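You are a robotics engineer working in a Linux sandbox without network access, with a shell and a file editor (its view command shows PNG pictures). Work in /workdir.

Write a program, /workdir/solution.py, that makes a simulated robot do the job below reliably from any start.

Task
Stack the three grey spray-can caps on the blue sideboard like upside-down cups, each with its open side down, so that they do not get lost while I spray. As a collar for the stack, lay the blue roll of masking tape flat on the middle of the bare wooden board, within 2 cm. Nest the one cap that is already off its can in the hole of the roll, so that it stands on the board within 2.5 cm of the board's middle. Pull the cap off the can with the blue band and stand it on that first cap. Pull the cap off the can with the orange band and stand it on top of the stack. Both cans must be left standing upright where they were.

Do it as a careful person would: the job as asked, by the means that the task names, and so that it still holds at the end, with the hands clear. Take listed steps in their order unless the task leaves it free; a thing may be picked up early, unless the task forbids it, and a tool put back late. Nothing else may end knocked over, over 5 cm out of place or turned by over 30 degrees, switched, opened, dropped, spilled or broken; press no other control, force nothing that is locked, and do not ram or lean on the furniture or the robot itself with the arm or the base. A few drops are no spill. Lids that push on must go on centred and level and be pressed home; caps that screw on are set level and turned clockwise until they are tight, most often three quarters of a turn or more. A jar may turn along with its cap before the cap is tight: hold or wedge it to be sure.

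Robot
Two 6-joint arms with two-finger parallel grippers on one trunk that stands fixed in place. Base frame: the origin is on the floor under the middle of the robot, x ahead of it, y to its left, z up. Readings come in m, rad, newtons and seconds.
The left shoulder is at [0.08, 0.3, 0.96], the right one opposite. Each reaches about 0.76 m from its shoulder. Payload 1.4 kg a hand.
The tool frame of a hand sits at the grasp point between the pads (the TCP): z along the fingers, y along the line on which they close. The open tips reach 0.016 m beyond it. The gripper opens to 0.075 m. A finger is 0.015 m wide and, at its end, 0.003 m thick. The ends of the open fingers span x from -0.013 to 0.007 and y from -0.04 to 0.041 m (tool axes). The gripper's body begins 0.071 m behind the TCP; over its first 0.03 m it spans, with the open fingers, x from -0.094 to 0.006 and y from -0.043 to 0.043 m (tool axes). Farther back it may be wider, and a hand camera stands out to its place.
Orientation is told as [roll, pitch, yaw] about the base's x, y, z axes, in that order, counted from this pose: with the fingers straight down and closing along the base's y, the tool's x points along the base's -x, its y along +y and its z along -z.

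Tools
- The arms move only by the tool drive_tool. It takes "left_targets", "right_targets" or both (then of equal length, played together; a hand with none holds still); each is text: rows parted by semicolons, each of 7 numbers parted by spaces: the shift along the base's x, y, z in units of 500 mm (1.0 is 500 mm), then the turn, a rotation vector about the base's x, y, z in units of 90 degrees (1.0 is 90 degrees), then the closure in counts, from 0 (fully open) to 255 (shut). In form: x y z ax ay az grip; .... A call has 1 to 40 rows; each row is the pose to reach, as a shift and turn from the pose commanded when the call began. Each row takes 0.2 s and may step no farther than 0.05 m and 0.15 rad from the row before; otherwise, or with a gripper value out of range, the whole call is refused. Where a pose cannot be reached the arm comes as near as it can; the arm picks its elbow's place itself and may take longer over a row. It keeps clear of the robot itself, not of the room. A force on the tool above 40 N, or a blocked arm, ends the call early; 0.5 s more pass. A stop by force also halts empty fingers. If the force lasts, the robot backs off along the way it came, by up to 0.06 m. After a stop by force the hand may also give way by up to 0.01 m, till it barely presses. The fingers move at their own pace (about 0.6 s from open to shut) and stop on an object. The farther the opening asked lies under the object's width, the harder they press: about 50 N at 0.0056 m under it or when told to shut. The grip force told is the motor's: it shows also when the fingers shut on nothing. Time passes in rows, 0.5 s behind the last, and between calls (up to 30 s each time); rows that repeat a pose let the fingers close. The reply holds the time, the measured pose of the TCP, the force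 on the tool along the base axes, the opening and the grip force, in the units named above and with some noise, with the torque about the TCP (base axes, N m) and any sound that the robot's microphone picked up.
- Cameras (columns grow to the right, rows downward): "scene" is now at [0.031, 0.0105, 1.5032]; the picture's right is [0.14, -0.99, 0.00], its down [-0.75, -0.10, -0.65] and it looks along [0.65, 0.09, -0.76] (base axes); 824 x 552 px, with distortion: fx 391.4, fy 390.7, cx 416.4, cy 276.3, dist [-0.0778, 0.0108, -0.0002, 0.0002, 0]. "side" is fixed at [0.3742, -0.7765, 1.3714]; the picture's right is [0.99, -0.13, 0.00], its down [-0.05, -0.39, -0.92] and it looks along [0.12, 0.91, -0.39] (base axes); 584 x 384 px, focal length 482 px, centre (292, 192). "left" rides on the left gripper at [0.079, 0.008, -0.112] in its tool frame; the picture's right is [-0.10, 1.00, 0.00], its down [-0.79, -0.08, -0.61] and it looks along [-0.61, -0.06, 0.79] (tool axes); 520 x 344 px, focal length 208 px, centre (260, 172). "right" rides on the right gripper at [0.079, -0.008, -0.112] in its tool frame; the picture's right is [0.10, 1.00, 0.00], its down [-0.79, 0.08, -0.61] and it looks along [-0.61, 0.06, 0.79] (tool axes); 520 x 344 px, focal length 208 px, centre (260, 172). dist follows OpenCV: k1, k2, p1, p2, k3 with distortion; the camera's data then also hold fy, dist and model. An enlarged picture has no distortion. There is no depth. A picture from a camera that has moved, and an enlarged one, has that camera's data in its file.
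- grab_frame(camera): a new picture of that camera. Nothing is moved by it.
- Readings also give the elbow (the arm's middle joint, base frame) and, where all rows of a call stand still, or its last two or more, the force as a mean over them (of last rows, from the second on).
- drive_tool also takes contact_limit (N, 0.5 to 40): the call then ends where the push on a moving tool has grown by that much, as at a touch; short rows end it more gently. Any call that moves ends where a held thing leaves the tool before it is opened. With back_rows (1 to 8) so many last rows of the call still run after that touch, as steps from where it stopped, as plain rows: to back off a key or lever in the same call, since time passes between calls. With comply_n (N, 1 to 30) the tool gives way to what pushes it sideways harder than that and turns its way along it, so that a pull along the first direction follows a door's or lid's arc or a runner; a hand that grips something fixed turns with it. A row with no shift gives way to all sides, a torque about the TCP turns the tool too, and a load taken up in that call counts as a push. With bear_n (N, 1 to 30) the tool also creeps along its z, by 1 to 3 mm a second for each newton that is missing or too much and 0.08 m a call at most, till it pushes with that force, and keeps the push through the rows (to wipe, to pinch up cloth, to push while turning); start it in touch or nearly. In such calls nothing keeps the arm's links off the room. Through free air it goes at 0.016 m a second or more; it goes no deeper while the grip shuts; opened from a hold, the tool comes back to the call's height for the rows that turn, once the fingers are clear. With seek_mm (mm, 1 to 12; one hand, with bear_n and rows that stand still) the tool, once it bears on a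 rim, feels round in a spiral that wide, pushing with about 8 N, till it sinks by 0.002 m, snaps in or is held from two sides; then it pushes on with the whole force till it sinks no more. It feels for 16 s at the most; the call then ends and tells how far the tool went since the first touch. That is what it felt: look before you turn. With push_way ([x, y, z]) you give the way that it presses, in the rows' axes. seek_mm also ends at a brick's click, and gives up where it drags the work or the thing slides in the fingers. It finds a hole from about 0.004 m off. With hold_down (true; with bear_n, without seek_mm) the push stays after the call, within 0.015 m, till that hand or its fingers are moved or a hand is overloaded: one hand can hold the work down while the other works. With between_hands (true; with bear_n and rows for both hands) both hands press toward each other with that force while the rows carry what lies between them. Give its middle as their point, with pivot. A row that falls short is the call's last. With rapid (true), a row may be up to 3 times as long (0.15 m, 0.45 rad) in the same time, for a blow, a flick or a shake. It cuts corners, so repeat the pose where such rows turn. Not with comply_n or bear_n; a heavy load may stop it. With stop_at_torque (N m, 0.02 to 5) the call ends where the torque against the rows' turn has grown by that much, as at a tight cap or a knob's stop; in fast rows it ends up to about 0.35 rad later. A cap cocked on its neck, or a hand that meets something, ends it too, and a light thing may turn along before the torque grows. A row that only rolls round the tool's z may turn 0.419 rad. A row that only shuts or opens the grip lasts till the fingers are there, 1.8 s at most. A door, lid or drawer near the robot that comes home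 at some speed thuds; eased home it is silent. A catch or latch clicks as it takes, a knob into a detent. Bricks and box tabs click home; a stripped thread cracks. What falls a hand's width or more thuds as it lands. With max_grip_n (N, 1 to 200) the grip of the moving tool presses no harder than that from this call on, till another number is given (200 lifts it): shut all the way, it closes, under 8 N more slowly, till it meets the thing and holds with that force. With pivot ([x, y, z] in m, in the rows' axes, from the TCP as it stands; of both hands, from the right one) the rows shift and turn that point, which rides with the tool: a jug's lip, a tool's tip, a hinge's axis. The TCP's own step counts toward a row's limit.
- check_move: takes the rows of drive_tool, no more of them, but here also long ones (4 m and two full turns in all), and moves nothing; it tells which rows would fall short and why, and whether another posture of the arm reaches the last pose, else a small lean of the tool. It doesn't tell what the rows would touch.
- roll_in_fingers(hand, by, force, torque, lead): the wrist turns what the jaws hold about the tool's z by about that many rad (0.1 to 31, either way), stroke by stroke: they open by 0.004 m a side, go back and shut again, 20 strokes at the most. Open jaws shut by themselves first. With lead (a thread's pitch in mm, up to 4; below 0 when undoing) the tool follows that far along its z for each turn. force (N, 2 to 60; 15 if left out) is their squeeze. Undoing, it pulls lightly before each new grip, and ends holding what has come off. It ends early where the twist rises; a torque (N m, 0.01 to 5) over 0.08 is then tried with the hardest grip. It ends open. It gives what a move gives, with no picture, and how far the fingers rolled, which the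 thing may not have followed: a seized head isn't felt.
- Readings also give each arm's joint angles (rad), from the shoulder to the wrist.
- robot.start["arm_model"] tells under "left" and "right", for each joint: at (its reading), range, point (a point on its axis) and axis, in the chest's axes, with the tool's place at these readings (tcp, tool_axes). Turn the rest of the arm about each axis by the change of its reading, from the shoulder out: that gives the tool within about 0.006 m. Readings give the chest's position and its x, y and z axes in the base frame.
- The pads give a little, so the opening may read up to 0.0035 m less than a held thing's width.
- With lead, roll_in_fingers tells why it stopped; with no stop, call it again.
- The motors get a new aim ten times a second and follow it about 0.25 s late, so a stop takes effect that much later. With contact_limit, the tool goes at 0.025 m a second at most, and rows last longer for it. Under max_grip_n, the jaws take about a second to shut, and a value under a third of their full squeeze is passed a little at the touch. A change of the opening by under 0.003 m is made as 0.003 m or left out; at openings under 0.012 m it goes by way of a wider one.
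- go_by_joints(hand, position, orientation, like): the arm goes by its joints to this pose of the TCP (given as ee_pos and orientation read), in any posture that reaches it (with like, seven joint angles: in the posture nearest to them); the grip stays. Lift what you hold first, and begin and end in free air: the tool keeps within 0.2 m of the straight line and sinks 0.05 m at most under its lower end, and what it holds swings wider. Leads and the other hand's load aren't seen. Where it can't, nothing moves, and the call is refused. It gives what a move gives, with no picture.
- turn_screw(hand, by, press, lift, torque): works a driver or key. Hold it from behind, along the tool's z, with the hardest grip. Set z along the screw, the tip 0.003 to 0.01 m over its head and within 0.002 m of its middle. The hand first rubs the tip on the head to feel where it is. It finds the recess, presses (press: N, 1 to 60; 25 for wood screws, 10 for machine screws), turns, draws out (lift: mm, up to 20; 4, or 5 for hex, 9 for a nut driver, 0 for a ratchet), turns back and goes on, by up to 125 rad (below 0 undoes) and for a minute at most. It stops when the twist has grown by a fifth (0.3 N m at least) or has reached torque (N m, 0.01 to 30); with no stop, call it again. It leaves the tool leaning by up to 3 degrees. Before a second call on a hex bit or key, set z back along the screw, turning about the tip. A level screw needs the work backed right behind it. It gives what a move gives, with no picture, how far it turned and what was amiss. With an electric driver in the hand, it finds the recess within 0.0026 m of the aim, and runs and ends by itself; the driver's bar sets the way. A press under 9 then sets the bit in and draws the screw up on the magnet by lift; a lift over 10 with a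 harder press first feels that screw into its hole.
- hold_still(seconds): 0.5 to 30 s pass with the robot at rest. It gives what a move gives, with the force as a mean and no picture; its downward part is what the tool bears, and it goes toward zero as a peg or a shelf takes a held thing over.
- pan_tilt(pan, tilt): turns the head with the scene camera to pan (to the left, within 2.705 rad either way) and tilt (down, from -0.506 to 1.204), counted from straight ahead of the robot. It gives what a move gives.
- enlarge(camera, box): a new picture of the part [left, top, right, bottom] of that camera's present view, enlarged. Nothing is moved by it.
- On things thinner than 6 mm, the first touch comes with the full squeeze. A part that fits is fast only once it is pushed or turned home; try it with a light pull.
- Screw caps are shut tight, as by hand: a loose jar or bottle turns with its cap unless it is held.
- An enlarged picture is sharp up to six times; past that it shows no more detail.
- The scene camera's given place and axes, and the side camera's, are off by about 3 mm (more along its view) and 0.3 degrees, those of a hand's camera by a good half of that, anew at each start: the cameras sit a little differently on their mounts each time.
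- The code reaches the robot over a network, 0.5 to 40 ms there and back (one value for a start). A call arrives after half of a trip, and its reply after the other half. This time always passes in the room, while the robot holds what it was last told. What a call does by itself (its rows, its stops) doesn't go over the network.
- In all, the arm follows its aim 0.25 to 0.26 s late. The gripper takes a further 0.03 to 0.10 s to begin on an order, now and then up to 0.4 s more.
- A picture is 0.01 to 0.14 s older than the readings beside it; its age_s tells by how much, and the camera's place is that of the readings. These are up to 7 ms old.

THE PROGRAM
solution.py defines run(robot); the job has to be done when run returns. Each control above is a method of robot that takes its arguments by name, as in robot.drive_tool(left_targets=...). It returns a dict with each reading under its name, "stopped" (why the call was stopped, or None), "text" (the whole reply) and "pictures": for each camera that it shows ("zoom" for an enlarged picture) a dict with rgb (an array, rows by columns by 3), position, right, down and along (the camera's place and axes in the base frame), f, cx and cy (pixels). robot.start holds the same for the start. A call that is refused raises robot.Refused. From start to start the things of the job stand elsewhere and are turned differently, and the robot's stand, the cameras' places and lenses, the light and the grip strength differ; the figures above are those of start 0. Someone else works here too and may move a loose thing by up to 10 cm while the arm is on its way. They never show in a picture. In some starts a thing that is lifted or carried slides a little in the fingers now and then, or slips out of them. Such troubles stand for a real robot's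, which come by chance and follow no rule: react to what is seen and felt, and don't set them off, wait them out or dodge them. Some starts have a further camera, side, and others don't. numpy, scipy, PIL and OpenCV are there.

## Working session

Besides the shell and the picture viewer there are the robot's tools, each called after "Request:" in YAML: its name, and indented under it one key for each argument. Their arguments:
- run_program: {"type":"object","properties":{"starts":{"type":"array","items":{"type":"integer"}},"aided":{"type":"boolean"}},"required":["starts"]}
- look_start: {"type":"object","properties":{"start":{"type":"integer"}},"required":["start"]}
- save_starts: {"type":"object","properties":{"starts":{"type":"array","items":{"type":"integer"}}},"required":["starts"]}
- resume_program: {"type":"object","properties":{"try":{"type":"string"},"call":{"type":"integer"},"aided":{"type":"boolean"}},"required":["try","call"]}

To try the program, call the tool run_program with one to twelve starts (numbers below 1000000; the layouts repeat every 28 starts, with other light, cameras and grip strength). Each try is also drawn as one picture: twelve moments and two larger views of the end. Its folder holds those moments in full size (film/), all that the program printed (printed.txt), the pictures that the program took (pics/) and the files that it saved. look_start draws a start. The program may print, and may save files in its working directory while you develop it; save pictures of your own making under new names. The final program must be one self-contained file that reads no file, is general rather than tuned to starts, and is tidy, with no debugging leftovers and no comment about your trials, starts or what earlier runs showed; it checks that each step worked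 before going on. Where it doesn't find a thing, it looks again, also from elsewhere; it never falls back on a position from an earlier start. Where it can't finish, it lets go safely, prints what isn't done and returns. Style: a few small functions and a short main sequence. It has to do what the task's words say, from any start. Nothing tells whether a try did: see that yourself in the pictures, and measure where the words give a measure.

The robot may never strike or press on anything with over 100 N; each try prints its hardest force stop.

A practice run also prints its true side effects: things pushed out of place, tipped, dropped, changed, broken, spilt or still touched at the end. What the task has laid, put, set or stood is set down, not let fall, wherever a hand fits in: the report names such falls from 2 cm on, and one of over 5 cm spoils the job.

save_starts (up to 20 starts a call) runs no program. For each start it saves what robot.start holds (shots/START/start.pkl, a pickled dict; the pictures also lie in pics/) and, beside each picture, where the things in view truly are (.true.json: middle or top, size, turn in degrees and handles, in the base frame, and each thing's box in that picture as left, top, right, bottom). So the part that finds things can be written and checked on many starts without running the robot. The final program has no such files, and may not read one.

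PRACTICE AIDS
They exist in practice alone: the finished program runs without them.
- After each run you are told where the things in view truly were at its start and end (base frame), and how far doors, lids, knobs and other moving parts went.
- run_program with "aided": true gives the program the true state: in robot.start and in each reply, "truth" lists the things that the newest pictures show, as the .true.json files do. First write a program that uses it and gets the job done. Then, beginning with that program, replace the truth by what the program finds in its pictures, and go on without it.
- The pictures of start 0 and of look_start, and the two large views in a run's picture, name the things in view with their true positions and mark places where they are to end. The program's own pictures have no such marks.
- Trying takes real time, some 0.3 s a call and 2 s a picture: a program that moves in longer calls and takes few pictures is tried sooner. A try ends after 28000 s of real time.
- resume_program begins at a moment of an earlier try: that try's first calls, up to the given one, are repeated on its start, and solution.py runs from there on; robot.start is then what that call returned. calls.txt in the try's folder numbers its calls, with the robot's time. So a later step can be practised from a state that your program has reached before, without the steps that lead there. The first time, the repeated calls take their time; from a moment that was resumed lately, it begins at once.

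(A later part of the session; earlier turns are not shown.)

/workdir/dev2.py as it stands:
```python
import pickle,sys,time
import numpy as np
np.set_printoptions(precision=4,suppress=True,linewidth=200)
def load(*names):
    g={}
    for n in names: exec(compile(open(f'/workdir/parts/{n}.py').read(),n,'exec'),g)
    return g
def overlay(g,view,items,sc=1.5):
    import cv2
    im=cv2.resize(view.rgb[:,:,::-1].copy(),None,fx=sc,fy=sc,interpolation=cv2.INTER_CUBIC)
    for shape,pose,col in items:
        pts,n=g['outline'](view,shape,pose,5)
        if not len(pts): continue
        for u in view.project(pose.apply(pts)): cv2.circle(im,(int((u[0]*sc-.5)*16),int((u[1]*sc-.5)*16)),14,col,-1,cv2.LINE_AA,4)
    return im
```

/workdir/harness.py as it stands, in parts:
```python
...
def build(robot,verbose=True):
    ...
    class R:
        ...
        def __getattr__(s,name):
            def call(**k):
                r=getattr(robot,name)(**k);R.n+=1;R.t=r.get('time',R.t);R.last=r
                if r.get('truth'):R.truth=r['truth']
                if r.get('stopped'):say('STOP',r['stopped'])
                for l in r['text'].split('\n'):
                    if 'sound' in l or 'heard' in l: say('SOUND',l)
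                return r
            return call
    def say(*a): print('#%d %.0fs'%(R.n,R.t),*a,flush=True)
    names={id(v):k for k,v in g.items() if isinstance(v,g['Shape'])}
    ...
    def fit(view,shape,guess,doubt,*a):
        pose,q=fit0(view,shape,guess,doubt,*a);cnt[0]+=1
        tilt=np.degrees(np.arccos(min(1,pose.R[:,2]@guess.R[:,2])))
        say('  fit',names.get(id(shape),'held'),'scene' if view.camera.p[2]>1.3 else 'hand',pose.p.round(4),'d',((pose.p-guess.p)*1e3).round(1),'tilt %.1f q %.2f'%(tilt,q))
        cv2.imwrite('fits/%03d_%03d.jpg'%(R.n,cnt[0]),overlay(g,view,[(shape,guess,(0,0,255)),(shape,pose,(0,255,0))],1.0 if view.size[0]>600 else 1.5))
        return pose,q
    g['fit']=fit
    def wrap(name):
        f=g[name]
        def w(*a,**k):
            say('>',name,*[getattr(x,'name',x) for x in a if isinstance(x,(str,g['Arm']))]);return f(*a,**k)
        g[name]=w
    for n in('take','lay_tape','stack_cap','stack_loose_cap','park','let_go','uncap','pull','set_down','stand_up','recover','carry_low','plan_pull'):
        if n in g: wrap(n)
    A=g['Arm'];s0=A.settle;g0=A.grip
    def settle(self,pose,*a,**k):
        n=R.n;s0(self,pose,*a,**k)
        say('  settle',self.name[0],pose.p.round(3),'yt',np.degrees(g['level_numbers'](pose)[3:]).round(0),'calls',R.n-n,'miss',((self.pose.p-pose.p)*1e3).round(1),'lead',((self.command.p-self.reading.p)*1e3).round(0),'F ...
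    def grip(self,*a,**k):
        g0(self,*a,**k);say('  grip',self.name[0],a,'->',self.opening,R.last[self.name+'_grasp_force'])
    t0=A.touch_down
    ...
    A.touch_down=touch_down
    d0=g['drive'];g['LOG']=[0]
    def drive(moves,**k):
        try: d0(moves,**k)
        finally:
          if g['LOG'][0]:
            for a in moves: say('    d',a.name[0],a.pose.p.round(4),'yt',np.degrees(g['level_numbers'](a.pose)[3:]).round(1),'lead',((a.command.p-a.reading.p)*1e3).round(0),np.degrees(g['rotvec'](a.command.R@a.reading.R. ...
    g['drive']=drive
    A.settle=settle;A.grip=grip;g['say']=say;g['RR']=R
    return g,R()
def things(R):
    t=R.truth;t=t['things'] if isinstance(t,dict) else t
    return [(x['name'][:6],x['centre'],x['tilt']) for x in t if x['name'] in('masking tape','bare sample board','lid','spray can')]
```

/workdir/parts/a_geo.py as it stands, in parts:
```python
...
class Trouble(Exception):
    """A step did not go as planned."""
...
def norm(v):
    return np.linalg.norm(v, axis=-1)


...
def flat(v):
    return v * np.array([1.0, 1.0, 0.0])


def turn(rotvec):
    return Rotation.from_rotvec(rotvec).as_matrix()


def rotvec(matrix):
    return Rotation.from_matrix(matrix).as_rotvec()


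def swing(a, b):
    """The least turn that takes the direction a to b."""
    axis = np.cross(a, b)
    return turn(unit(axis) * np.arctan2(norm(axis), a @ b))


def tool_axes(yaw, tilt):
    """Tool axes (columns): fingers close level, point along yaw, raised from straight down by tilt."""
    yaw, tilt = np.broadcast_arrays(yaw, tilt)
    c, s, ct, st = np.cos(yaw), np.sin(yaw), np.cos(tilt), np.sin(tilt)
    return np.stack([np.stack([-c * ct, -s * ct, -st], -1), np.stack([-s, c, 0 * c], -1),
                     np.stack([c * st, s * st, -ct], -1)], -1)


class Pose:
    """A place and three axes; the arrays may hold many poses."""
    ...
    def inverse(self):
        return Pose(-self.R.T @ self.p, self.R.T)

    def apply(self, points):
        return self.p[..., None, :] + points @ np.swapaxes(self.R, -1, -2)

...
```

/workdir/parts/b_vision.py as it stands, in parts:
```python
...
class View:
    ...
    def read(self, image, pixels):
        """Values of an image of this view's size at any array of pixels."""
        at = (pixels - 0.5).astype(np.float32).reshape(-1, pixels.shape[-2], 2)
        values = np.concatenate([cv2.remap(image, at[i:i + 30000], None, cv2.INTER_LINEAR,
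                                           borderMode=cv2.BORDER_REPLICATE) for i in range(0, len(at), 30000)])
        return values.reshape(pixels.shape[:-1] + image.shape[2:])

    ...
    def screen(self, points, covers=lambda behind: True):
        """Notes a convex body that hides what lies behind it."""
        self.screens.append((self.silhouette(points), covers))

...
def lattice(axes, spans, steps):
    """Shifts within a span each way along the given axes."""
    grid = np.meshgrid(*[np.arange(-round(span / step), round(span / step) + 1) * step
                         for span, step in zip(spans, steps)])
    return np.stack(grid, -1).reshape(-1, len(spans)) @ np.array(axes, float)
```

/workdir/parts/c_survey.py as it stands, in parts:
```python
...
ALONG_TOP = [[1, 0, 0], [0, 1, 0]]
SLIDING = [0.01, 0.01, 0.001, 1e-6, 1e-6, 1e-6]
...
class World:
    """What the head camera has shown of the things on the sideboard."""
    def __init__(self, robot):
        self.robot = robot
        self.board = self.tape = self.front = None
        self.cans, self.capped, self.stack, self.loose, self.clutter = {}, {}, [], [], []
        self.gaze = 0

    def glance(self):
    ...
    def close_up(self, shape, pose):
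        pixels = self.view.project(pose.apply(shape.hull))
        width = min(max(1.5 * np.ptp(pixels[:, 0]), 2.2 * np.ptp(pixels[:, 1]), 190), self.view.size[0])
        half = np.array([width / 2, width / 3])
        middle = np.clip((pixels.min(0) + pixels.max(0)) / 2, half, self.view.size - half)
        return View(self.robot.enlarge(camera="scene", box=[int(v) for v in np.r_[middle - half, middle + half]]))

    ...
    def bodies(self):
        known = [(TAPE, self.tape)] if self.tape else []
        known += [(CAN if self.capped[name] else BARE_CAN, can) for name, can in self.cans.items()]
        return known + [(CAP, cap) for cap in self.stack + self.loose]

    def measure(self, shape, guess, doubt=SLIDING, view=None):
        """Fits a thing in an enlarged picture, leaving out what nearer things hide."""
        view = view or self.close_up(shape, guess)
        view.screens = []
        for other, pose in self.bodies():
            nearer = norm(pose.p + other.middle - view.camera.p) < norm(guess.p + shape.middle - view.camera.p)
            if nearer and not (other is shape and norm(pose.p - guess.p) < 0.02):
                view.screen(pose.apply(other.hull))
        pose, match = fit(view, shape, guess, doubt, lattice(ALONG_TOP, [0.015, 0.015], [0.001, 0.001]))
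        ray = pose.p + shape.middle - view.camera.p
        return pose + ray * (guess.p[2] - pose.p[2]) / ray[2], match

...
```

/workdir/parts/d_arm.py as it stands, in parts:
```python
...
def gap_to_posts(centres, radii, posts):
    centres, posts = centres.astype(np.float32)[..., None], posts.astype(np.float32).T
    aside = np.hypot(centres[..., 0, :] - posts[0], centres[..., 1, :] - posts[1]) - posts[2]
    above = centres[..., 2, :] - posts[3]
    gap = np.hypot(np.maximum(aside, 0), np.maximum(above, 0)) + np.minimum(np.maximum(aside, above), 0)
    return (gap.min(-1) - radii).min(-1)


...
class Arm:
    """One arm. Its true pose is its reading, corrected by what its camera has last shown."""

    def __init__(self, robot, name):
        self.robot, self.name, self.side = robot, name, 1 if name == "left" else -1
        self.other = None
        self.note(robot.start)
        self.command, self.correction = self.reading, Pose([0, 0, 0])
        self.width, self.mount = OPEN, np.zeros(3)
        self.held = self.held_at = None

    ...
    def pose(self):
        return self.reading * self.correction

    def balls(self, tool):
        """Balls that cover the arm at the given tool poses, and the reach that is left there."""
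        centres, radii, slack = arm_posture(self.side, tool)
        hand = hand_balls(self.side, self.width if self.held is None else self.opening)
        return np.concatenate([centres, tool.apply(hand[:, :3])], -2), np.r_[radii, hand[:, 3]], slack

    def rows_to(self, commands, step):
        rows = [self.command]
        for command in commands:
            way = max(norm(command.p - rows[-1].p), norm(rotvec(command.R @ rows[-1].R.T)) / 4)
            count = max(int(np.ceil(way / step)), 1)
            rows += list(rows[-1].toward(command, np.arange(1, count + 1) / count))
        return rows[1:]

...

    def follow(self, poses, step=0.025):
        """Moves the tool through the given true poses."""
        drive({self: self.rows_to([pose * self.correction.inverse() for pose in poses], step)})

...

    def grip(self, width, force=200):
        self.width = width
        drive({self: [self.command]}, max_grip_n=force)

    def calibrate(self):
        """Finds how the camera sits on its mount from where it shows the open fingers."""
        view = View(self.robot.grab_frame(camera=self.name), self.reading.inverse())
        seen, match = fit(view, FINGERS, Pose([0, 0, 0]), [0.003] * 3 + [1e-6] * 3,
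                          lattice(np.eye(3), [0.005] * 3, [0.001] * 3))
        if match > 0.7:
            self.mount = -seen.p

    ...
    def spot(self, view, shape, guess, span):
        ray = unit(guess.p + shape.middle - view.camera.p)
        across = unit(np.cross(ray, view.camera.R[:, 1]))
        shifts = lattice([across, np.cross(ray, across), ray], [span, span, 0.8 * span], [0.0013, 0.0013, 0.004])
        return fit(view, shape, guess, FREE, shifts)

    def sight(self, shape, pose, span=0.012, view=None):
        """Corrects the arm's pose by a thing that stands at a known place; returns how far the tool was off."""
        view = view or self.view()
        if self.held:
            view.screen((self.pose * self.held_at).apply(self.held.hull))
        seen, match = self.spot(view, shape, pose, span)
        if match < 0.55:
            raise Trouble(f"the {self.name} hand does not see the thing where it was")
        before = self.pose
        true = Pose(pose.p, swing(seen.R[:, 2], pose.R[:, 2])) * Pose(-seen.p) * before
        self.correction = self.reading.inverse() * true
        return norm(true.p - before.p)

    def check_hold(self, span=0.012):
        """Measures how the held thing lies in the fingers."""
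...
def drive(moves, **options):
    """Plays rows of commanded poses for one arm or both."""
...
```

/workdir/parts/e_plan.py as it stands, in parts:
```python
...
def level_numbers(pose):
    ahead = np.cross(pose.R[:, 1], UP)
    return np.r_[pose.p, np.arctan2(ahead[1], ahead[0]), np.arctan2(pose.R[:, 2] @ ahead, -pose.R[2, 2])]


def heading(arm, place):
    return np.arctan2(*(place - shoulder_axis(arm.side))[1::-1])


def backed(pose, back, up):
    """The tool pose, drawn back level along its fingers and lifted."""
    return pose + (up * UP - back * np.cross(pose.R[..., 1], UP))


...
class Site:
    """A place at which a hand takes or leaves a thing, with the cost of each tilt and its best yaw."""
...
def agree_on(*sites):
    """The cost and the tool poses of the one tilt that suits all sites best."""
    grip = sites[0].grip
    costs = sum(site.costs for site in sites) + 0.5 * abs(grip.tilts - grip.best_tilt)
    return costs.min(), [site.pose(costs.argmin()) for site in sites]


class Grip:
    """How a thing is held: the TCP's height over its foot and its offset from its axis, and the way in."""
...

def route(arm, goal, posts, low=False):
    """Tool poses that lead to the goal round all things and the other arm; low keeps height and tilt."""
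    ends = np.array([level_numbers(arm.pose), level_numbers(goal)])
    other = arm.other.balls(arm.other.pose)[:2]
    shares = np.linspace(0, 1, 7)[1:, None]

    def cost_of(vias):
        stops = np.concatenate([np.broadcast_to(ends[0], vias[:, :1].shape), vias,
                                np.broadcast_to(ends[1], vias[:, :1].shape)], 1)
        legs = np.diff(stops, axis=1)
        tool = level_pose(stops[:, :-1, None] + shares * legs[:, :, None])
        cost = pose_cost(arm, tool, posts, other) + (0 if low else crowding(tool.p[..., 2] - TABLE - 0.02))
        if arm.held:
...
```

View /workdir/runs/011_start0/film.png

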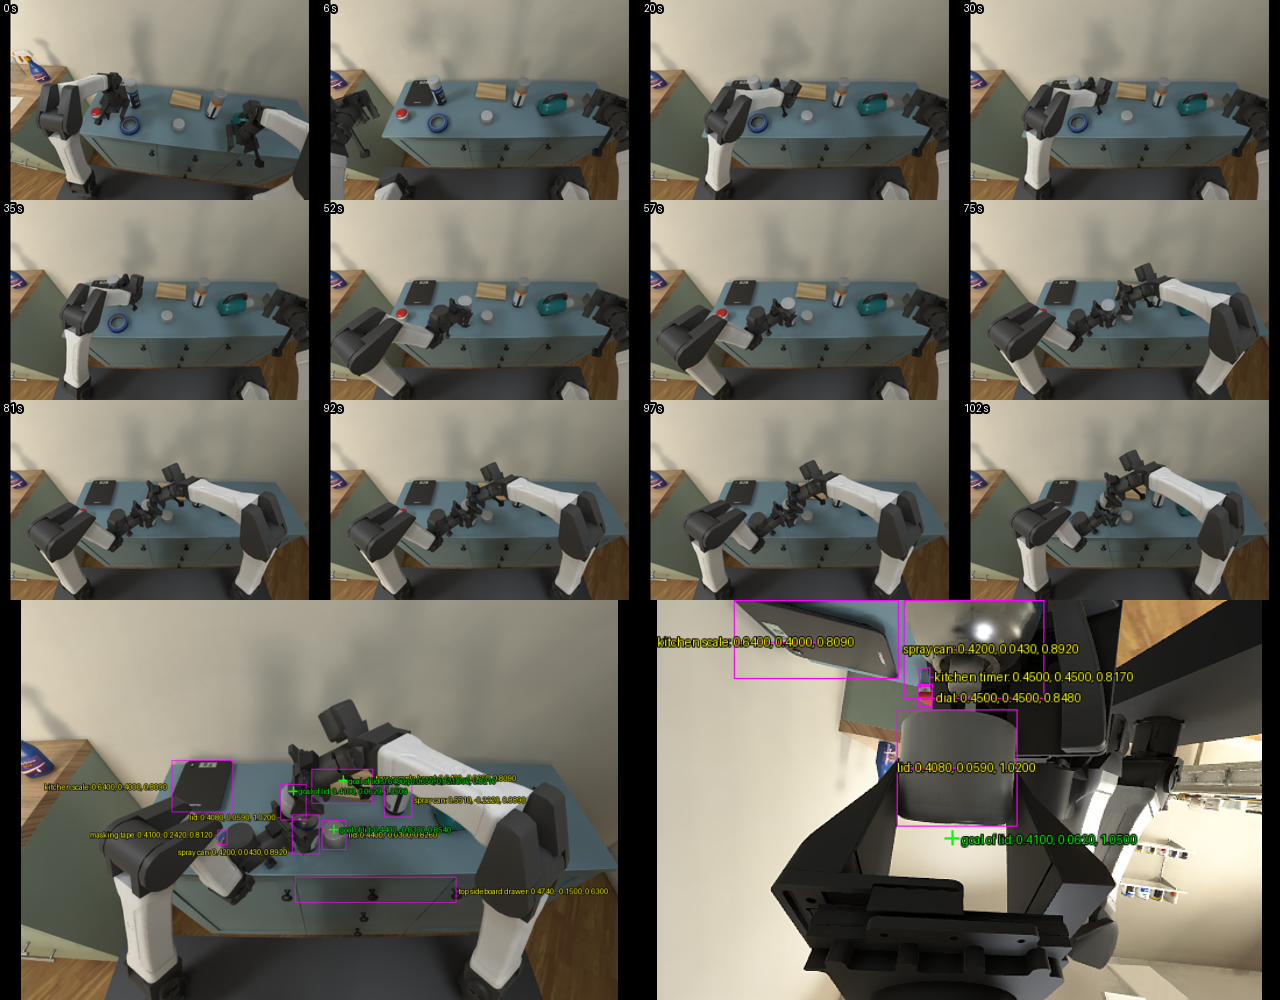

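```bash
cd /workdir && sed -n '/carry_low/,/#95 /p' runs/011_start0/printed.txt | cut -c1-150
```

```text
#38 38s > carry_low left
#39 39s     d l [0.5651 0.251  0.8996] yt [54.3 79.8] lead [ 1.  1. 12.] [ 0.2 -0.2  0.1] F [ 0.5  0.9 -5.1] 0.0647
#40 40s     d l [0.5611 0.2528 0.9022] yt [53.6 78.8] lead [ 8. -0. 32.] [-0.8 -4.6  0.8] F [-0.8  0.6 -7.4] 0.0647
#41 40s     d l [0.5687 0.2482 0.9161] yt [53.3 79.8] lead [ 8.  1. 36.] [-0.8 -5.8  2. ] F [ 3.5 -1.7 -6.5] 0.0647
#42 41s     d l [0.5681 0.2502 0.919 ] yt [54.3 80.4] lead [ 6.  2. 35.] [-0.9 -6.3  2.1] F [ 2.5 -1.1 -5.4] 0.0647
#42 41s   settle l [0.566 0.251 0.918] yt [54. 81.] calls 4 miss [ 1.8 -0.9  0.8] lead [ 6.  2. 35.] F [ 2.5 -1.1 -5.4]
#44 53s     d l [0.4025 0.0848 0.8985] yt [-46.5  74.4] lead [10. -6. 32.] [-2.8 -5.9 -0.5] F [ 3.  -2.5 -6.7] 0.0647
#45 54s     d l [0.4106 0.0799 0.9128] yt [-47.2  79.7] lead [12. -6. 32.] [-3.1 -6.7 -0.3] F [-4.2  1.6 -0.3] 0.0647
#46 55s     d l [0.4123 0.0794 0.9132] yt [-47.2  80.5] lead [11. -6. 34.] [-3.1 -6.8 -0.2] F [ 0.  -0.4 -1.3] 0.0647
#46 55s   settle l [0.412 0.079 0.915] yt [-47.  81.] calls 2 miss [ 0.   0.  -1.5] lead [11. -6. 34.] F [ 0.  -0.4 -1.3]
#47 56s     d l [0.4132 0.0795 0.9118] yt [-47.3  80.7] lead [11. -6. 32.] [-3.  -6.6 -0.2] F [-0.7  0.3 -1.1] 0.0647
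#48 56s     d l [0.4136 0.079  0.9089] yt [-47.2  80.7] lead [10. -6. 32.] [-3.  -6.6 -0.3] F [-0.8  0.6  0.8] 0.0647
#49 57s     d l [0.4128 0.0791 0.9073] yt [-47.1  80.7] lead [10. -6. 30.] [-3.  -6.6 -0.3] F [ 1.  -0.2 -0.8] 0.0647
#50 58s     d l [0.4127 0.0792 0.9044] yt [-47.2  80.8] lead [10. -6. 30.] [-2.9 -6.5 -0.2] F [0.  0.2 2.4] 0.0647
#51 59s     d l [0.4119 0.0787 0.9007] yt [-47.3  80.7] lead [10. -5. 31.] [-3.  -6.6 -0.1] F [-0.2  1.1  1.3] 0.0647
#52 59s     d l [0.4122 0.0791 0.8982] yt [-47.2  80.7] lead [10. -5. 31.] [-3.  -6.6 -0.2] F [ 0.8  0.3 -2.2] 0.0647
#53 60s     d l [0.4122 0.0791 0.8962] yt [-47.1  80.9] lead [10. -5. 30.] [-3.  -6.4 -0.3] F [-0.7  0.9 -0.1] 0.0647
#54 61s     d l [0.4133 0.079  0.8963] yt [-47.2  81.4] lead [ 9. -5. 26.] [-2.7 -5.9 -0.2] F [ 0.8 -0.6 -0.3] 0.0647
#55 62s     d l [0.4141 0.0781 0.896 ] yt [-47.2  82.3] lead [ 8. -4. 23.] [-2.2 -5.1 -0.3] F [-1.7 -0.4  2.2] 0.0647
#55 62s   down l calls 9 miss [ 1.8 -1.3 -8.7] lead [ 8. -4. 23.] F [-1.7 -0.4  2.2]
#55 62s > take right
#57 70s   fit CAP hand [0.4062 0.0581 0.9418] d [ -4.6 -21.9  -5.6] tilt 3.5 q 0.87
#59 72s   settle r [0.413 0.02  0.995] yt [92. 56.] calls 2 miss [ 0.1  0.6 -0.2] lead [-1. -1.  4.] F [3.7 1.2 1.1]
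#60 72s   fit CAP hand [0.4142 0.0759 0.947 ] d [ 3.5 -4.1 -0.4] tilt 0.3 q 0.77
#61 72s   settle r [0.413 0.02  0.995] yt [92. 56.] calls 1 miss [-0.   0.2  0.1] lead [-1. -1.  4.] F [4.5 2.5 0.7]
#62 72s   fit CAP hand [0.4106 0.0804 0.9466] d [-0.2  0.4 -0.8] tilt 0.4 q 0.80
#66 76s   settle r [0.412 0.04  0.983] yt [92. 56.] calls 4 miss [ 0.9  0.  -0.1] lead [1. 1. 2.] F [ 1.5  0.9 -0.3]
#67 76s   fit CAP hand [0.411  0.0819 0.9487] d [0.3 1.9 1.3] tilt 0.6 q 0.73
#70 78s   settle r [0.412 0.04  0.983] yt [92. 56.] calls 3 miss [ 0.5  0.2 -1. ] lead [1. 1. 7.] F [ 0.3 -0.1 -1.5]
#71 78s   fit CAP hand [0.41   0.0808 0.9471] d [-0.8  0.8 -0.3] tilt 0.6 q 0.78
#83 88s   settle r [0.411 0.08  0.98 ] yt [92. 56.] calls 12 miss [-0.8  0.4  0.8] lead [-1. -0.  2.] F [-1.7 -0.6  0. ]
#84 88s   fit CAP hand [0.4109 0.0787 0.9495] d [ 0.2 -1.3  2.1] tilt 2.0 q 0.76
#87 90s   settle r [0.411 0.08  0.98 ] yt [92. 56.] calls 3 miss [-0.2  0.5 -0.9] lead [ 1.  1. -1.] F [-3.5 -2.7 -3.5]
#88 90s   fit CAP hand [0.4098 0.0819 0.9479] d [-1.   1.9  0.5] tilt 2.4 q 0.72
#89 92s   grip r (0, 200) -> 0.0647 49.8
#90 92s   fit held hand [0.4111 0.0799 0.9467] d [ 0.3 -0.1 -0.7] tilt 0.7 q 0.82
#91 93s     d l [0.4153 0.0781 0.8957] yt [-47.1  83. ] lead [ 7. -4. 19.] [-1.8 -4.6 -0.3] F [-2.   0.6  2.1] 0.0647
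#91 93s     d r [0.4116 0.0793 0.9788] yt [92.4 53.3] lead [1. 2. 3.] [-0.1 -0.1  0.2] F [-3.6 -2.6 -2.6] 0.0647
#92 94s     d l [0.4163 0.0769 0.8953] yt [-47.1  83.8] lead [ 6. -3. 16.] [-1.2 -3.9 -0.3] F [-4.2  2.5  4.6] 0.0647
#92 94s     d r [0.4122 0.0782 0.9787] yt [92.4 52.9] lead [0. 3. 7.] [0.3 0.1 0.1] F [-5.2 -4.1 -2.9] 0.0647
#93 94s     d l [0.4166 0.0756 0.8949] yt [-47.1  84.5] lead [ 5. -2. 12.] [-0.4 -3.8 -0.2] F [-0.7  0.   0.3] 0.0647
#93 94s     d r [0.4121 0.0778 0.9786] yt [92.4 52.3] lead [ 0.  3. 11.] [ 0.9 -0.1  0.1] F [-7.  -3.8 -4.5] 0.0647
#94 95s     d l [0.4177 0.0744 0.896 ] yt [-47.1  85.7] lead [ 4. -0.  6.] [ 0.4 -2.9 -0.2] F [-1.7  1.   3.8] 0.0647
#94 95s     d r [0.4126 0.0768 0.9806] yt [92.5 51.9] lead [-0.  4. 13.] [1.3 0.1 0.1] F [-6.4 -3.3 -4.5] 0.0647
#95 96s     d l [0.4185 0.0734 0.895 ] yt [-47.3  86.5] lead [3. 1. 3.] [ 1.  -2.4 -0.1] F [-2.6  0.4  5.7] 0.0647
```

```bash
cd /workdir && python3 - <<'E'
p='parts/d_arm.py';s=open(p).read()
a=s.index('    def follow(');b=s.index('    def grip(')
s=s[:a]+'''    def follow(self, poses, step=0.03):
        """Moves the tool through the given true poses, keeping the lead that bears its load."""
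        lead = self.pose.inverse() * self.command if self.held else self.correction.inverse()
        drive({self: self.rows_to([pose * lead for pose in poses], step)})

    def shift(self, by, twist=np.zeros(3), step=0.012):
        drive({self: self.rows_to([Pose(self.command.p + by, turn(twist) @ self.command.R)], step)})

    def miss(self, pose):
        """The shift and the turn that are still wanting to a pose."""
        return pose.p - self.pose.p, rotvec(pose.R @ self.pose.R.T)

    def settle(self, pose, tolerance=0.001):
        """Goes to a pose and leads the command on until the soft joints have followed."""
        gain = 1
        for _ in range(12):
            before, (miss, twist) = self.pose, self.miss(pose)
            if norm(miss) < tolerance and norm(twist) < 8 * tolerance:
                return
            if norm(self.command.p - self.reading.p) > (0.065 if self.held else 0.035):
                raise Trouble(f"the {self.name} arm is held up")
            self.shift(miss + (gain - 1) * np.clip(miss, -0.003, 0.003), twist)
            gain = 2 if norm(self.pose.p - before.p) < 0.3 * norm(miss) else 1

    def touch_down(self, pose):
        """Sinks toward a pose, and past it if need be, until what the hand holds stands by itself."""
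        stalled = 0
        for _ in range(45):
            before, (miss, twist) = self.pose.p[2], self.miss(pose)
            self.shift(0.5 * flat(miss) - 0.003 * UP, 0.5 * twist)
            stalled = stalled + 1 if before - self.pose.p[2] < 0.001 else 0
            if stalled >= (2 if miss[2] > -0.002 else 7) and self.command.p[2] < self.reading.p[2]:
                return
        raise Trouble(f"the {self.name} hand found nothing to stand its load on")

'''+s[b:]
s=s.replace('''    def __init__(self, robot, name):
        self.robot, self.name, self.side = robot, name, 1 if name == "left" else -1
''','''    def __init__(self, robot, world, name):
        self.robot, self.world, self.name, self.side = robot, world, name, 1 if name == "left" else -1
''')
s=s.replace('''    def sight(self, shape, pose, span=0.012, view=None):''','''    def sight(self, shape, pose, span=0.012):''')
s=s.replace('''        view = view or self.view()
''','''        view = self.view()
        self.world.screen(view, shape, pose)
''')
s=s.replace('''        shifts = lattice([across, np.cross(ray, across), ray], [span, span, 0.8 * span], [0.0013, 0.0013, 0.004])
''','''        grain = 0.009 * norm(guess.p + shape.middle - view.camera.p)
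        shifts = lattice([across, np.cross(ray, across), ray], [span, span, 0.8 * span], [grain, grain, 4 * grain])
''')
open(p,'w').write(s)

p='parts/c_survey.py';s=open(p).read()
a=s.index('    def measure(');b=s.index('        pose, match = fit(view, shape, guess, doubt, lattice(ALONG_TOP')
s=s[:a]+'''    def screen(self, view, shape, pose):
        """Leaves out of a view what nearer things hide of a thing."""
        for other, place in self.bodies():
            nearer = norm(place.p + other.middle - view.camera.p) < norm(pose.p + shape.middle - view.camera.p)
            collar = other is TAPE and shape is CAP and abs(place.p[2] - pose.p[2]) < 0.01
            if norm(flat(place.p - pose.p)) > 0.025 and nearer:
                view.screen(place.apply(other.hull))

    def measure(self, shape, guess, doubt=SLIDING, view=None):
        """Fits a thing of known height in an enlarged picture."""
        view = view or self.close_up(shape, guess)
        view.screens = []
        self.screen(view, shape, guess)
'''+s[b:]
s=s.replace('''            collar = other is TAPE and shape is CAP and abs(place.p[2] - pose.p[2]) < 0.01
''','')
s=s.replace("        self.gaze = 0\n","        self.errands, self.gaze = {}, 0\n")
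open(p,'w').write(s)
E
cat > parts/f_job.py <<'E'

# ---------------------------------------------------------------- handling things

TAPE_GRIPS = [Grip(0.023, (30, 70), 45, [(0.01, 0.05), (0, 0.026)], way * 0.047, 0.042, 30, (0.012, 0.03))
              for way in (1, -1)]
LOOSE_GRIP = Grip(0.045, (46, 76), 56, [(0.045, 0.035), (0.03, 0.012)], force=15, back=0.003)
PULL_GRIP = Grip(0.033, (44, 84), 56, [(0.06, 0.015), (0.04, 0.003)], force=200)
CAN_GRIP = Grip(0.097, (76, 88), 80, [(0.06, 0.02), (0.04, 0.005)], force=200)


def park_pose(arm):
    place = np.array([0.3, 0.42 * arm.side, 1.08])
    return Pose(place, tool_axes(heading(arm, place), 1.05))


def unfold(arms):
    """Lifts both hands from between the things and takes them out of the head camera's way."""
    drive({arm: arm.rows_to([Pose([*arm.pose.p[:2], 1.07], tool_axes(0, 0.6)), park_pose(arm)], 0.025) for arm in arms})
    for arm in arms:
        arm.calibrate()


def park(arm):
    if norm(arm.pose.p - park_pose(arm).p) > 0.05:
        arm.follow(route(arm, park_pose(arm)))


def approach(arm, goal, shape, thing):
    """Goes to a pose near a thing, and stops short of it to see where the thing truly is."""
    far = [pose for pose in route(arm, goal) if norm(pose.p - goal.p) > 0.05]
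    if far:
        arm.follow(far)
    if arm.held:
        arm.check_hold()
    arm.sight(shape, thing, 0.04)
    arm.follow(route(arm, goal))


def take(arm, shape, thing, grip, tool):
    """Steers the fingers round a thing by the hand's camera and shuts them."""
    arm.width, arm.way = grip.width, grip
    approach(arm, backed(tool, *grip.stages[0]), shape, thing)
    arm.sight(shape, thing)
    for stage in [*grip.stages[1:], (0, 0)]:
        for _ in range(3):
            arm.settle(backed(tool, *stage), 0.0015)
            if arm.sight(shape, thing) < 0.002:
                break
    arm.grip(0, grip.force)
    if not grip.holds[0] < arm.opening < grip.holds[1]:
        raise Trouble("the fingers did not shut on the thing")
    arm.held, arm.held_at = shape, arm.pose.inverse() * thing
    arm.check_hold()


def lift(arm, height):
    arm.settle(arm.pose + height * UP, 0.004)
    arm.check_hold()


def tool_for(arm, foot, tool):
    """The pose near the given one in which the held thing stands upright with its foot at a place."""
    R = swing(tool.R @ arm.held_at.R[:, 2], UP) @ tool.R
    return Pose(foot - R @ arm.held_at.p, R)


def let_go(arm):
    """Opens the fingers and draws them back the way they came."""
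    arm.held = None
    arm.grip(arm.way.width)
    arm.shift(backed(arm.pose, *arm.way.stages[0]).p - arm.pose.p + 0.012 * UP, step=0.008)


def set_down(arm, foot, tool):
    arm.settle(tool_for(arm, foot + 0.01 * UP, tool), 0.002)
    arm.touch_down(tool_for(arm, foot, tool))


def free_spots(world, posts, radius):
    """Places on the open middle of the sideboard, where both hands can work."""
    spots = lattice(ALONG_TOP, [0.04, 0.2], [0.04, 0.04]) + [max(world.front, 0.4) + 0.04, 0, TABLE]
    gaps = gap_to_posts(spots[:, None], radius, posts)
    return spots[gaps >= min(0.03, gaps.max())]


def put_aside(arm):
    """Stands the held cap or roll on a free spot from which either hand can take it."""
    world, grip, tilt = arm.world, arm.way, level_numbers(tool_for(arm, UP, arm.pose))[4]
    posts, choice = world.posts(), abs(grip.tilts - tilt).argmin()
    sites = [(Site(arm, grip, spot, posts), Site(arm.other, LOOSE_GRIP, spot, posts))
             for spot in free_spots(world, posts, arm.held.radius)]
    site, _ = min(sites, key=lambda pair: pair[0].costs[choice] + pair[1].costs.min() - pair[0].foot[0])
    arm.follow(route(arm, tool_for(arm, site.foot + 0.035 * UP, site.pose(choice))), 0.02)
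    arm.check_hold()
    set_down(arm, site.foot, site.pose(choice))
    if arm.held is CAP:
        world.loose.append(Pose(site.foot))
    let_go(arm)


# ---------------------------------------------------------------- the roll and the stack

def lay_tape(arms, world):
    tape, goal = world.tape, world.board.p + BOARD_H * UP
    posts = world.posts(without=[tape])
    plans = [(*agree_on(Site(arm, grip, tape.p, posts), Site(arm, grip, goal, posts[posts[:, 3] > goal[2]])), arm, grip)
             for arm in arms for grip in TAPE_GRIPS]
    _, (pick, put), arm, grip = min(plans, key=lambda plan: plan[0])
    take(arm, TAPE, tape, grip, pick)
    world.tape = None
    lift(arm, 0.035)
    approach(arm, tool_for(arm, goal + 0.025 * UP, put), BOARD, world.board)
    arm.check_hold()
    arm.sight(BOARD, world.board)
    set_down(arm, goal, put)
    world.tape = Pose(goal)
    let_go(arm)


def stack_site(arm, grip):
    world = arm.world
    foot = world.stack[-1].p + CAP_H * UP if world.stack else world.tape.p
    return Site(arm, grip, foot, world.posts(without=world.stack + world.loose + [world.tape]))


def stack_cap(arm, put):
    """Stands the held cap in the roll or on the top cap."""
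    world = arm.world
    base, under = (CAP, world.stack[-1]) if world.stack else (TAPE, world.tape)
    rim = under.p + base.height * UP
    foot = rim if world.stack else under.p
    approach(arm, backed(tool_for(arm, rim, put), 0.03, 0.025), base, under)
    arm.check_hold()
    arm.sight(base, under)
    arm.settle(tool_for(arm, rim + 0.016 * UP, put), 0.002)
    for _ in range(25):
        arm.check_hold(0.004)
        arm.sight(base, under, 0.006)
        miss, twist = arm.miss(tool_for(arm, rim + 0.002 * UP, put))
        if norm(flat(miss)) < 0.0008 and miss[2] > -0.0015:
            break
        arm.shift(flat(miss) + np.clip(miss[2], -0.003, 0.001) * UP, 0.5 * twist)
    arm.touch_down(tool_for(arm, foot, put))
    world.stack.append(Pose(foot))
    let_go(arm)


def stack_loose_cap(arms, world):
    cap, grip = world.loose[0], LOOSE_GRIP
    posts = world.posts(without=[cap])
    plans = [(*agree_on(Site(arm, grip, cap.p, posts), stack_site(arm, grip)), arm) for arm in arms]
    _, (pick, put), arm = min(plans, key=lambda plan: plan[0])
    take(arm, CAP, cap, grip, pick)
    world.loose.remove(cap)
    lift(arm, 0.035)
    stack_cap(arm, put)


# ---------------------------------------------------------------- the cans

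def standing_can(foot):
    return np.array([[*foot[:2], CAP_R, foot[2] + CAN.height]])


def plan_pull(holder, puller, can):
    """A work spot, the holder's poses at the can's place and there, and the puller's on the cap and on the stack."""
    posts = holder.world.posts(without=[can])
    home = Site(holder, CAN_GRIP, can.p, posts, standing_can(can.p))
    stack = stack_site(puller, PULL_GRIP)
    direct = stack.costs.min() < stack_site(holder, LOOSE_GRIP).costs.min() + 1
    plans = []
    for spot in free_spots(holder.world, posts, CAP_R):
        work = Site(holder, CAN_GRIP, spot, posts, standing_can(spot), lean=-0.5 * holder.side)
        cost, (pick, hold) = agree_on(home, work)
        cap = Site(puller, PULL_GRIP, spot + CAN_RIM * UP, posts, other=holder.balls(hold)[:2])
        more, (pull, put) = agree_on(cap, stack if direct else cap)
        plans.append((cost + more + 2 * norm(spot - can.p), spot, pick, hold, pull, put if direct else None))
    return min(plans, key=lambda plan: plan[0])[1:]


def carry_can(arm, name, foot, tool):
    """Carries the held can low over the top and stands it at a place, still in the fingers."""
    del arm.world.cans[name]
    try:
        lift(arm, 0.022)
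        arm.follow(route(arm, tool_for(arm, foot + 0.028 * UP, tool), low=True), 0.015)
        arm.check_hold()
        set_down(arm, foot, tool)
    finally:
        arm.world.cans[name] = Pose(flat((arm.pose * arm.held_at).p) + TABLE * UP)


def pull_apart(holder, puller):
    """Draws the cap up ever harder while the other hand keeps the can down, both held level."""
    starts, rest = {arm: arm.pose for arm in (holder, puller)}, holder.command
    for _ in range(40):
        moves = {}
        for arm, way in ((holder, -0.003), (puller, 0.005)):
            miss, twist = arm.miss(starts[arm])
            by = 0.5 * flat(miss) + (way + min(miss[2], 0) * (arm is holder)) * UP
            moves[arm] = [Pose(arm.command.p + by, turn(0.5 * twist) @ arm.command.R)]
        drive(moves)
        if holder.miss(starts[holder])[0][2] - puller.miss(starts[puller])[0][2] > 0.012:
            break
    else:
        raise Trouble("the cap does not come off")
    clear = starts[puller] + max(0.06, puller.pose.p[2] - starts[puller].p[2]) * UP
    drive({holder: holder.rows_to([rest], 0.012), puller: puller.rows_to([clear * puller.correction.inverse()], 0.012)})


def return_can(arm, name):
    home, pick = arm.world.errands[name][:2]
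    carry_can(arm, name, home.p, pick)
    del arm.world.errands[name]
    let_go(arm)
    park(arm)


def uncap(arms, world, name):
    can = world.cans[name]
    holder, puller = arms if name == "blue" else arms[::-1]
    spot, pick, hold, pull, put = plan_pull(holder, puller, can)
    take(holder, CAN, can, CAN_GRIP, pick)
    world.errands[name] = [can, pick]
    carry_can(holder, name, spot, hold)
    take(puller, CAP, world.cans[name] + CAN_RIM * UP, PULL_GRIP, pull + (world.cans[name].p - spot))
    pull_apart(holder, puller)
    world.capped[name], holder.held = False, BARE_CAN
    puller.check_hold()
    puller.follow([backed(puller.pose, 0.08, 0.01)])
    return_can(holder, name)
    if put is None:
        put_aside(puller)
    else:
        stack_cap(puller, put)


# ---------------------------------------------------------------- the job

def next_step(arms, world):
    """The first part of the job that is not done, and what does it."""
    if norm(flat(world.tape.p - world.board.p)) > 0.013 and not world.stack:
        return "the roll does not lie on the middle of the board", lambda: lay_tape(arms, world)
    if world.loose:
        return "a loose cap is not stacked", lambda: stack_loose_cap(arms, world)
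    for name in ("blue", "orange"):
        if world.capped[name]:
            return f"the can with the {name} band still has its cap", lambda: uncap(arms, world, name)
    return None, None


def run(robot):
    world = World(robot)
    arms = left, right = Arm(robot, world, "left"), Arm(robot, world, "right")
    left.other, right.other = right, left
    unfold(arms)
    for _ in range(8):
        world.survey()
        wanting, step = next_step(arms, world)
        if step is None:
            return print("The caps are stacked.")
        step()
        for arm in arms:
            park(arm)
E
python3 - <<'E'
p='/workdir/parts/e_plan.py';s=open(p).read()
s=s.replace("def route(arm, goal, posts, low=False):","def route(arm, goal, low=False):")
s=s.replace("    other = arm.other.balls(arm.other.pose)[:2]\n","    posts, other = arm.world.posts(), arm.other.balls(arm.other.pose)[:2]\n")
open(p,'w').write(s)
p='/workdir/parts/d_arm.py';s=open(p).read()
s=s.replace("self.held = self.held_at = None","self.held = self.held_at = self.way = None")
open(p,'w').write(s)
p='/workdir/harness.py';s=open(p).read()
s=s.replace("'carry_low','plan_pull')","'carry_can','plan_pull','pull_apart','put_aside','return_can')")
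s=s.replace("if g['LOG'][0]:","if g['LOG'][0] or len(moves)>1:")
s=s.replace("                if r.get('truth'):R.truth=r['truth']\n","""                if r.get('truth'):R.truth=r['truth']
""")
s=s.replace("g['RR']=R","""g['RR']=R
    W=g['World'];v0=W.survey
    def survey(self):
        v0(self);say('SURVEY board',self.board.p[:2],'tape',self.tape.p,'stack',[c.p for c in self.stack],'loose',[c.p for c in self.loose],{k:(c.p[:2],bool(self.capped[k])) for k,c in self.cans.items()})
        if R.truth: say('TRUTH',things(R))
    W.survey=survey""")
s=s.replace("def say(*a): print('#%d %.0fs'%(R.n,R.t),*a,flush=True)","""log=open('log.txt','w')
    def say(*a):
        print('#%d %.0fs'%(R.n,R.t),*a,flush=True,file=log)
        if a[0] in('STOP','SOUND','TROUBLE'):print('#%d'%R.n,*a)""")
s=s.replace("            return call\n","            return call\n")
open(p,'w').write(s)
E
cat > solution.py <<'E'
import sys; sys.path.insert(0,'/workdir')
import harness
def run(robot):
    g,robot=harness.build(robot)
    g['run'](robot)
E
```

```text
(no output)
```

Request:
run_program:
  starts: [0]
  aided: true

```text
start 0: the program crashed; ended at 103 s after 101 calls; force stops 0; side effects: spray paint/cap is still touched; picture: runs/012_start0/film.png
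truly, at the start (base frame, m): masking tape middle [0.41, 0.242, 0.812], turned -73.0 degrees; bare sample board middle [0.649, -0.065, 0.809], turned -98.0 degrees; lid middle [0.44, -0.03, 0.826], turned 90.0 degrees; spray can middle [0.568, 0.252, 0.889], turned -36.0 degrees; lid middle [0.568, 0.252, 0.973], turned -36.0 degrees; spray can middle [0.551, -0.222, 0.889], turned 77.0 degrees; lid middle [0.551, -0.222, 0.973], turned 77.0 degrees; dial middle [0.45, 0.45, 0.848], turned to 0.0 degrees (shut 0.0, open 355.0); kitchen timer middle [0.45, 0.45, 0.817], turned 90.0 degrees; kitchen scale middle [0.64, 0.4, 0.809], turned 90.0 degrees; hand vacuum middle [0.52, -0.521, 0.876], turned 100.0 degrees; top sideboard drawer middle [0.474, -0.15, 0.63], slid to 0.0 (shut 0.0, open 0.308)
truly, at the end (base frame, m): masking tape middle [0.652, -0.073, 0.83], turned -103.0 degrees; bare sample board middle [0.649, -0.065, 0.809], turned -98.0 degrees; lid middle [0.65, -0.07, 0.857], turned 99.0 degrees; spray can middle [0.568, 0.252, 0.889], turned -36.0 degrees; lid middle [0.568, 0.252, 0.973], turned -36.0 degrees; spray can middle [0.551, -0.222, 0.889], turned 77.0 degrees; lid middle [0.551, -0.222, 0.973], turned 77.0 degrees; hand vacuum power button middle [0.506, -0.442, 0.952], slid to -0.0 (shut 0.0, open 0.002); top sideboard drawer middle [0.474, -0.15, 0.63], slid to 0.0 (shut 0.0, open 0.308); hand vacuum middle [0.52, -0.521, 0.876], turned 100.0 degrees
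truly, parts that move: dial turns from 0 (shut) to 355 (open) degrees: 0 at the start, 0 to 0 on the way, 0 at the end; top sideboard drawer slides from 0 (shut) to 308 (open) mm: 0 at the start, 0 to 0 on the way, 0 at the end; hand vacuum power button slides from 0 (shut) to 2 (open) mm: -0 at the start, -0 to -0 on the way, -0 at the end; kitchen scale tare button slides from 0 (shut) to 2 (open) mm: -0 at the start, -0 to -0 on the way, -0 at the end; left sideboard door turns from 0 (shut) to 108 (open) degrees: 0 at the start, 0 to 0 on the way, 0 at the end
Traceback (most recent call last):
  File "solution.py", line 5, in run
    g['run'](robot)
    ~~~~~~~~^^^^^^^
  File "/workdir/parts/f_job.py", line 262, in run
    step()
    ~~~~^^
  File "/workdir/parts/f_job.py", line 245, in <lambda>
    return "a loose cap is not stacked", lambda: stack_loose_cap(arms, world)
                                                 ~~~~~~~~~~~~~~~^^^^^^^^^^^^^
  File "/workdir/harness.py", line 36, in w
    say('>',name,*[getattr(x,'name',x) for x in a if isinstance(x,(str,g['Arm']))]);return f(*a,**k)
                                                                                           ~^^^^^^^^
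  File "/workdir/parts/f_job.py", line 156, in stack_loose_cap
    stack_cap(arm, put)
    ~~~~~~~~~^^^^^^^^^^
  File "/workdir/harness.py", line 36, in w
    say('>',name,*[getattr(x,'name',x) for x in a if isinstance(x,(str,g['Arm']))]);return f(*a,**k)
                                                                                           ~^^^^^^^^
  File "/workdir/parts/f_job.py", line 138, in stack_cap
    arm.sight(base, under, 0.006)
    ~~~~~~~~~^^^^^^^^^^^^^^^^^^^^
  File "/workdir/parts/d_arm.py", line 175, in sight
    raise Trouble(f"the {self.name} hand does not see the thing where it was")
Trouble: the left hand does not see the thing where it was
```

```bash
cd /workdir && grep -v "fit.*scene" runs/012_start0/log.txt | cut -c1-170 | sed -n '5,200p'
```

```text
#11 5s SURVEY board [ 0.6498 -0.0648] tape [0.4108 0.2397 0.8   ] stack [] loose [array([ 0.4414, -0.0301,  0.8   ])] {'orange': (array([ 0.5511, -0.2198]), True), 'blue'
#11 5s TRUTH [('maskin', [0.41, 0.242, 0.812], 0), ('bare s', [0.649, -0.065, 0.809], 0), ('lid', [0.44, -0.03, 0.826], 0), ('spray ', [0.568, 0.252, 0.889], 0), ('lid', 
#11 5s > lay_tape
#11 5s > take right
#13 18s   fit TAPE hand [0.412  0.238  0.7969] d [ 1.3 -1.7 -3.1] tilt 1.5 q 1.00
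#15 21s   fit TAPE hand [0.4071 0.2394 0.8022] d [-3.6 -0.3  2.2] tilt 0.2 q 0.99
#16 22s   settle r [0.371 0.265 0.849] yt [57. 44.] calls 1 miss [-1.1 -0.4 -0.8] lead [-2.  2. -5.] F [ -8.  -14.8  -0.5]
#17 22s   fit TAPE hand [0.4112 0.2404 0.8006] d [0.4 0.7 0.6] tilt 0.1 q 0.99
#21 26s   settle r [0.371 0.265 0.823] yt [57. 44.] calls 4 miss [-0.5 -0.9 -0.3] lead [1. 2. 5.] F [-0.5 -0.7 -0.9]
#22 26s   fit TAPE hand [0.4114 0.2392 0.8006] d [ 0.7 -0.5  0.6] tilt 0.1 q 0.99
#23 28s   grip r (0, 30) -> 0.0179 30.0
#24 28s   fit TAPE hand [0.413  0.2439 0.7997] d [ 2.3  4.1 -0.3] tilt 0.1 q 0.96
#27 30s   settle r [0.372 0.266 0.859] yt [57. 44.] calls 3 miss [-1.9  0.5 -1.9] lead [ 5.  5. 21.] F [ 1.7  1.3 -1.7]
#28 30s   fit TAPE hand [0.4109 0.2449 0.8332] d [-0.2  0.4  0.4] tilt 0.1 q 0.97
#30 35s   fit TAPE hand [ 0.6226 -0.0245  0.8853] d [-0.2 -0.3 -0.7] tilt 0.1 q 0.97
#31 35s   fit BOARD hand [ 0.6465 -0.0711  0.793 ] d [-3.3 -6.3 -7. ] tilt 2.8 q 0.98
#33 39s   fit TAPE hand [ 0.6477 -0.0628  0.8449] d [0.2 0.4 0.2] tilt 0.1 q 0.97
#34 39s   fit BOARD hand [ 0.6531 -0.0638  0.7954] d [ 3.3  1.  -4.6] tilt 0.7 q 0.86
#34 39s > set_down right
#37 42s   settle r [ 0.629 -0.024  0.853] yt [22. 44.] calls 3 miss [1.3 0.4 0.1] lead [ 3. -1. -1.] F [-0.7  1.   0.4]
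#48 50s   down r calls 11 miss [3.  1.  2.2] lead [-13.  -5. -26.] F [-0.1  0.2  3.3]
#48 50s > let_go right
#49 50s   grip r (0.042,) -> 0.0421 0.1
#50 53s > park left
#50 53s > park right
#59 61s SURVEY board [ 0.6499 -0.0649] tape [ 0.6522 -0.0727  0.818 ] stack [] loose [array([ 0.4414, -0.0301,  0.8   ])] {'orange': (array([ 0.5511, -0.2198]), True), 'b
#59 61s TRUTH [('maskin', [0.652, -0.073, 0.83], 0), ('bare s', [0.649, -0.065, 0.809], 0), ('lid', [0.44, -0.03, 0.826], 0), ('spray ', [0.568, 0.252, 0.889], 0), ('lid'
#59 61s > stack_loose_cap
#59 61s > take left
#61 71s   fit CAP hand [ 0.4383 -0.0281  0.7827] d [ -3.1   2.1 -17.3] tilt 3.8 q 0.96
#63 74s   fit CAP hand [ 0.4406 -0.028   0.8028] d [-0.8  2.1  2.8] tilt 0.8 q 0.86
#64 75s   settle l [ 0.416 -0.009  0.857] yt [-41.  58.] calls 1 miss [ 0.1 -0.1  0.7] lead [ 2. -2.  0.] F [-2.4 -0.4  0.7]
#65 75s   fit CAP hand [ 0.4427 -0.0314  0.8001] d [ 1.3 -1.2  0.1] tilt 1.5 q 0.92
#66 76s   settle l [ 0.439 -0.028  0.845] yt [-41.  58.] calls 1 miss [-0.8 -0.1  0.5] lead [ 3. -1. -0.] F [-4.8  3.   2.2]
#67 76s   fit CAP hand [ 0.4393 -0.0289  0.8016] d [-2.1  1.2  1.6] tilt 2.0 q 0.91
#72 80s   settle l [ 0.439 -0.028  0.845] yt [-41.  58.] calls 5 miss [0.2 0.3 0.2] lead [ 1. -1.  5.] F [ 3.7 -2.9 -1.7]
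#73 80s   fit CAP hand [ 0.4409 -0.0307  0.801 ] d [-0.5 -0.6  1. ] tilt 0.1 q 0.93
#74 82s   grip l (0, 15) -> 0.0612 10.5
#75 82s   fit held hand [ 0.4417 -0.0296  0.8001] d [0.3 0.5 0.1] tilt 0.2 q 0.92
#77 84s   settle l [ 0.44  -0.027  0.879] yt [-41.  58.] calls 2 miss [ 0.3  0.1 -0.3] lead [ 2. -3. 10.] F [-1.6  1.7 -2.9]
#78 84s   fit held hand [ 0.4417 -0.0292  0.8344] d [ 0.   0.1 -0.3] tilt 0.5 q 0.92
#78 84s > stack_cap left
#80 88s   fit held hand [ 0.569  -0.0566  0.8911] d [ 0.6 -0.2  0.5] tilt 0.4 q 0.78
#81 88s   fit TAPE hand [ 0.6564 -0.0708  0.8163] d [ 4.2  2.  -1.7] tilt 0.5 q 1.00
#83 90s   fit held hand [ 0.6287 -0.0558  0.8716] d [-0.6  0.7 -0.4] tilt 0.7 q 0.89
#84 90s   fit TAPE hand [ 0.6527 -0.0749  0.8193] d [ 0.4 -2.2  1.3] tilt 0.2 q 1.00
#96 101s   settle l [ 0.65  -0.071  0.904] yt [-32.  59.] calls 12 miss [ -3.5   2.  -11.3] lead [ 20. -17. -25.] F [ 4.  -1.6 -0.9]
#97 101s   fit held hand [ 0.6451 -0.0678  0.846 ] d [-3.1  2.5 -1.7] tilt 3.5 q 0.76
#98 101s   fit TAPE hand [ 0.6561 -0.0792  0.8208] d [ 3.8 -6.5  2.8] tilt 0.1 q 0.97
#100 102s   fit held hand [ 0.6566 -0.0733  0.8687] d [ 2.7 -2.9  1.8] tilt 3.3 q 0.80
#101 102s   fit TAPE hand [ 0.6569 -0.0748  0.8212] d [ 4.6 -2.1  3.2] tilt 1.8 q 0.18
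```

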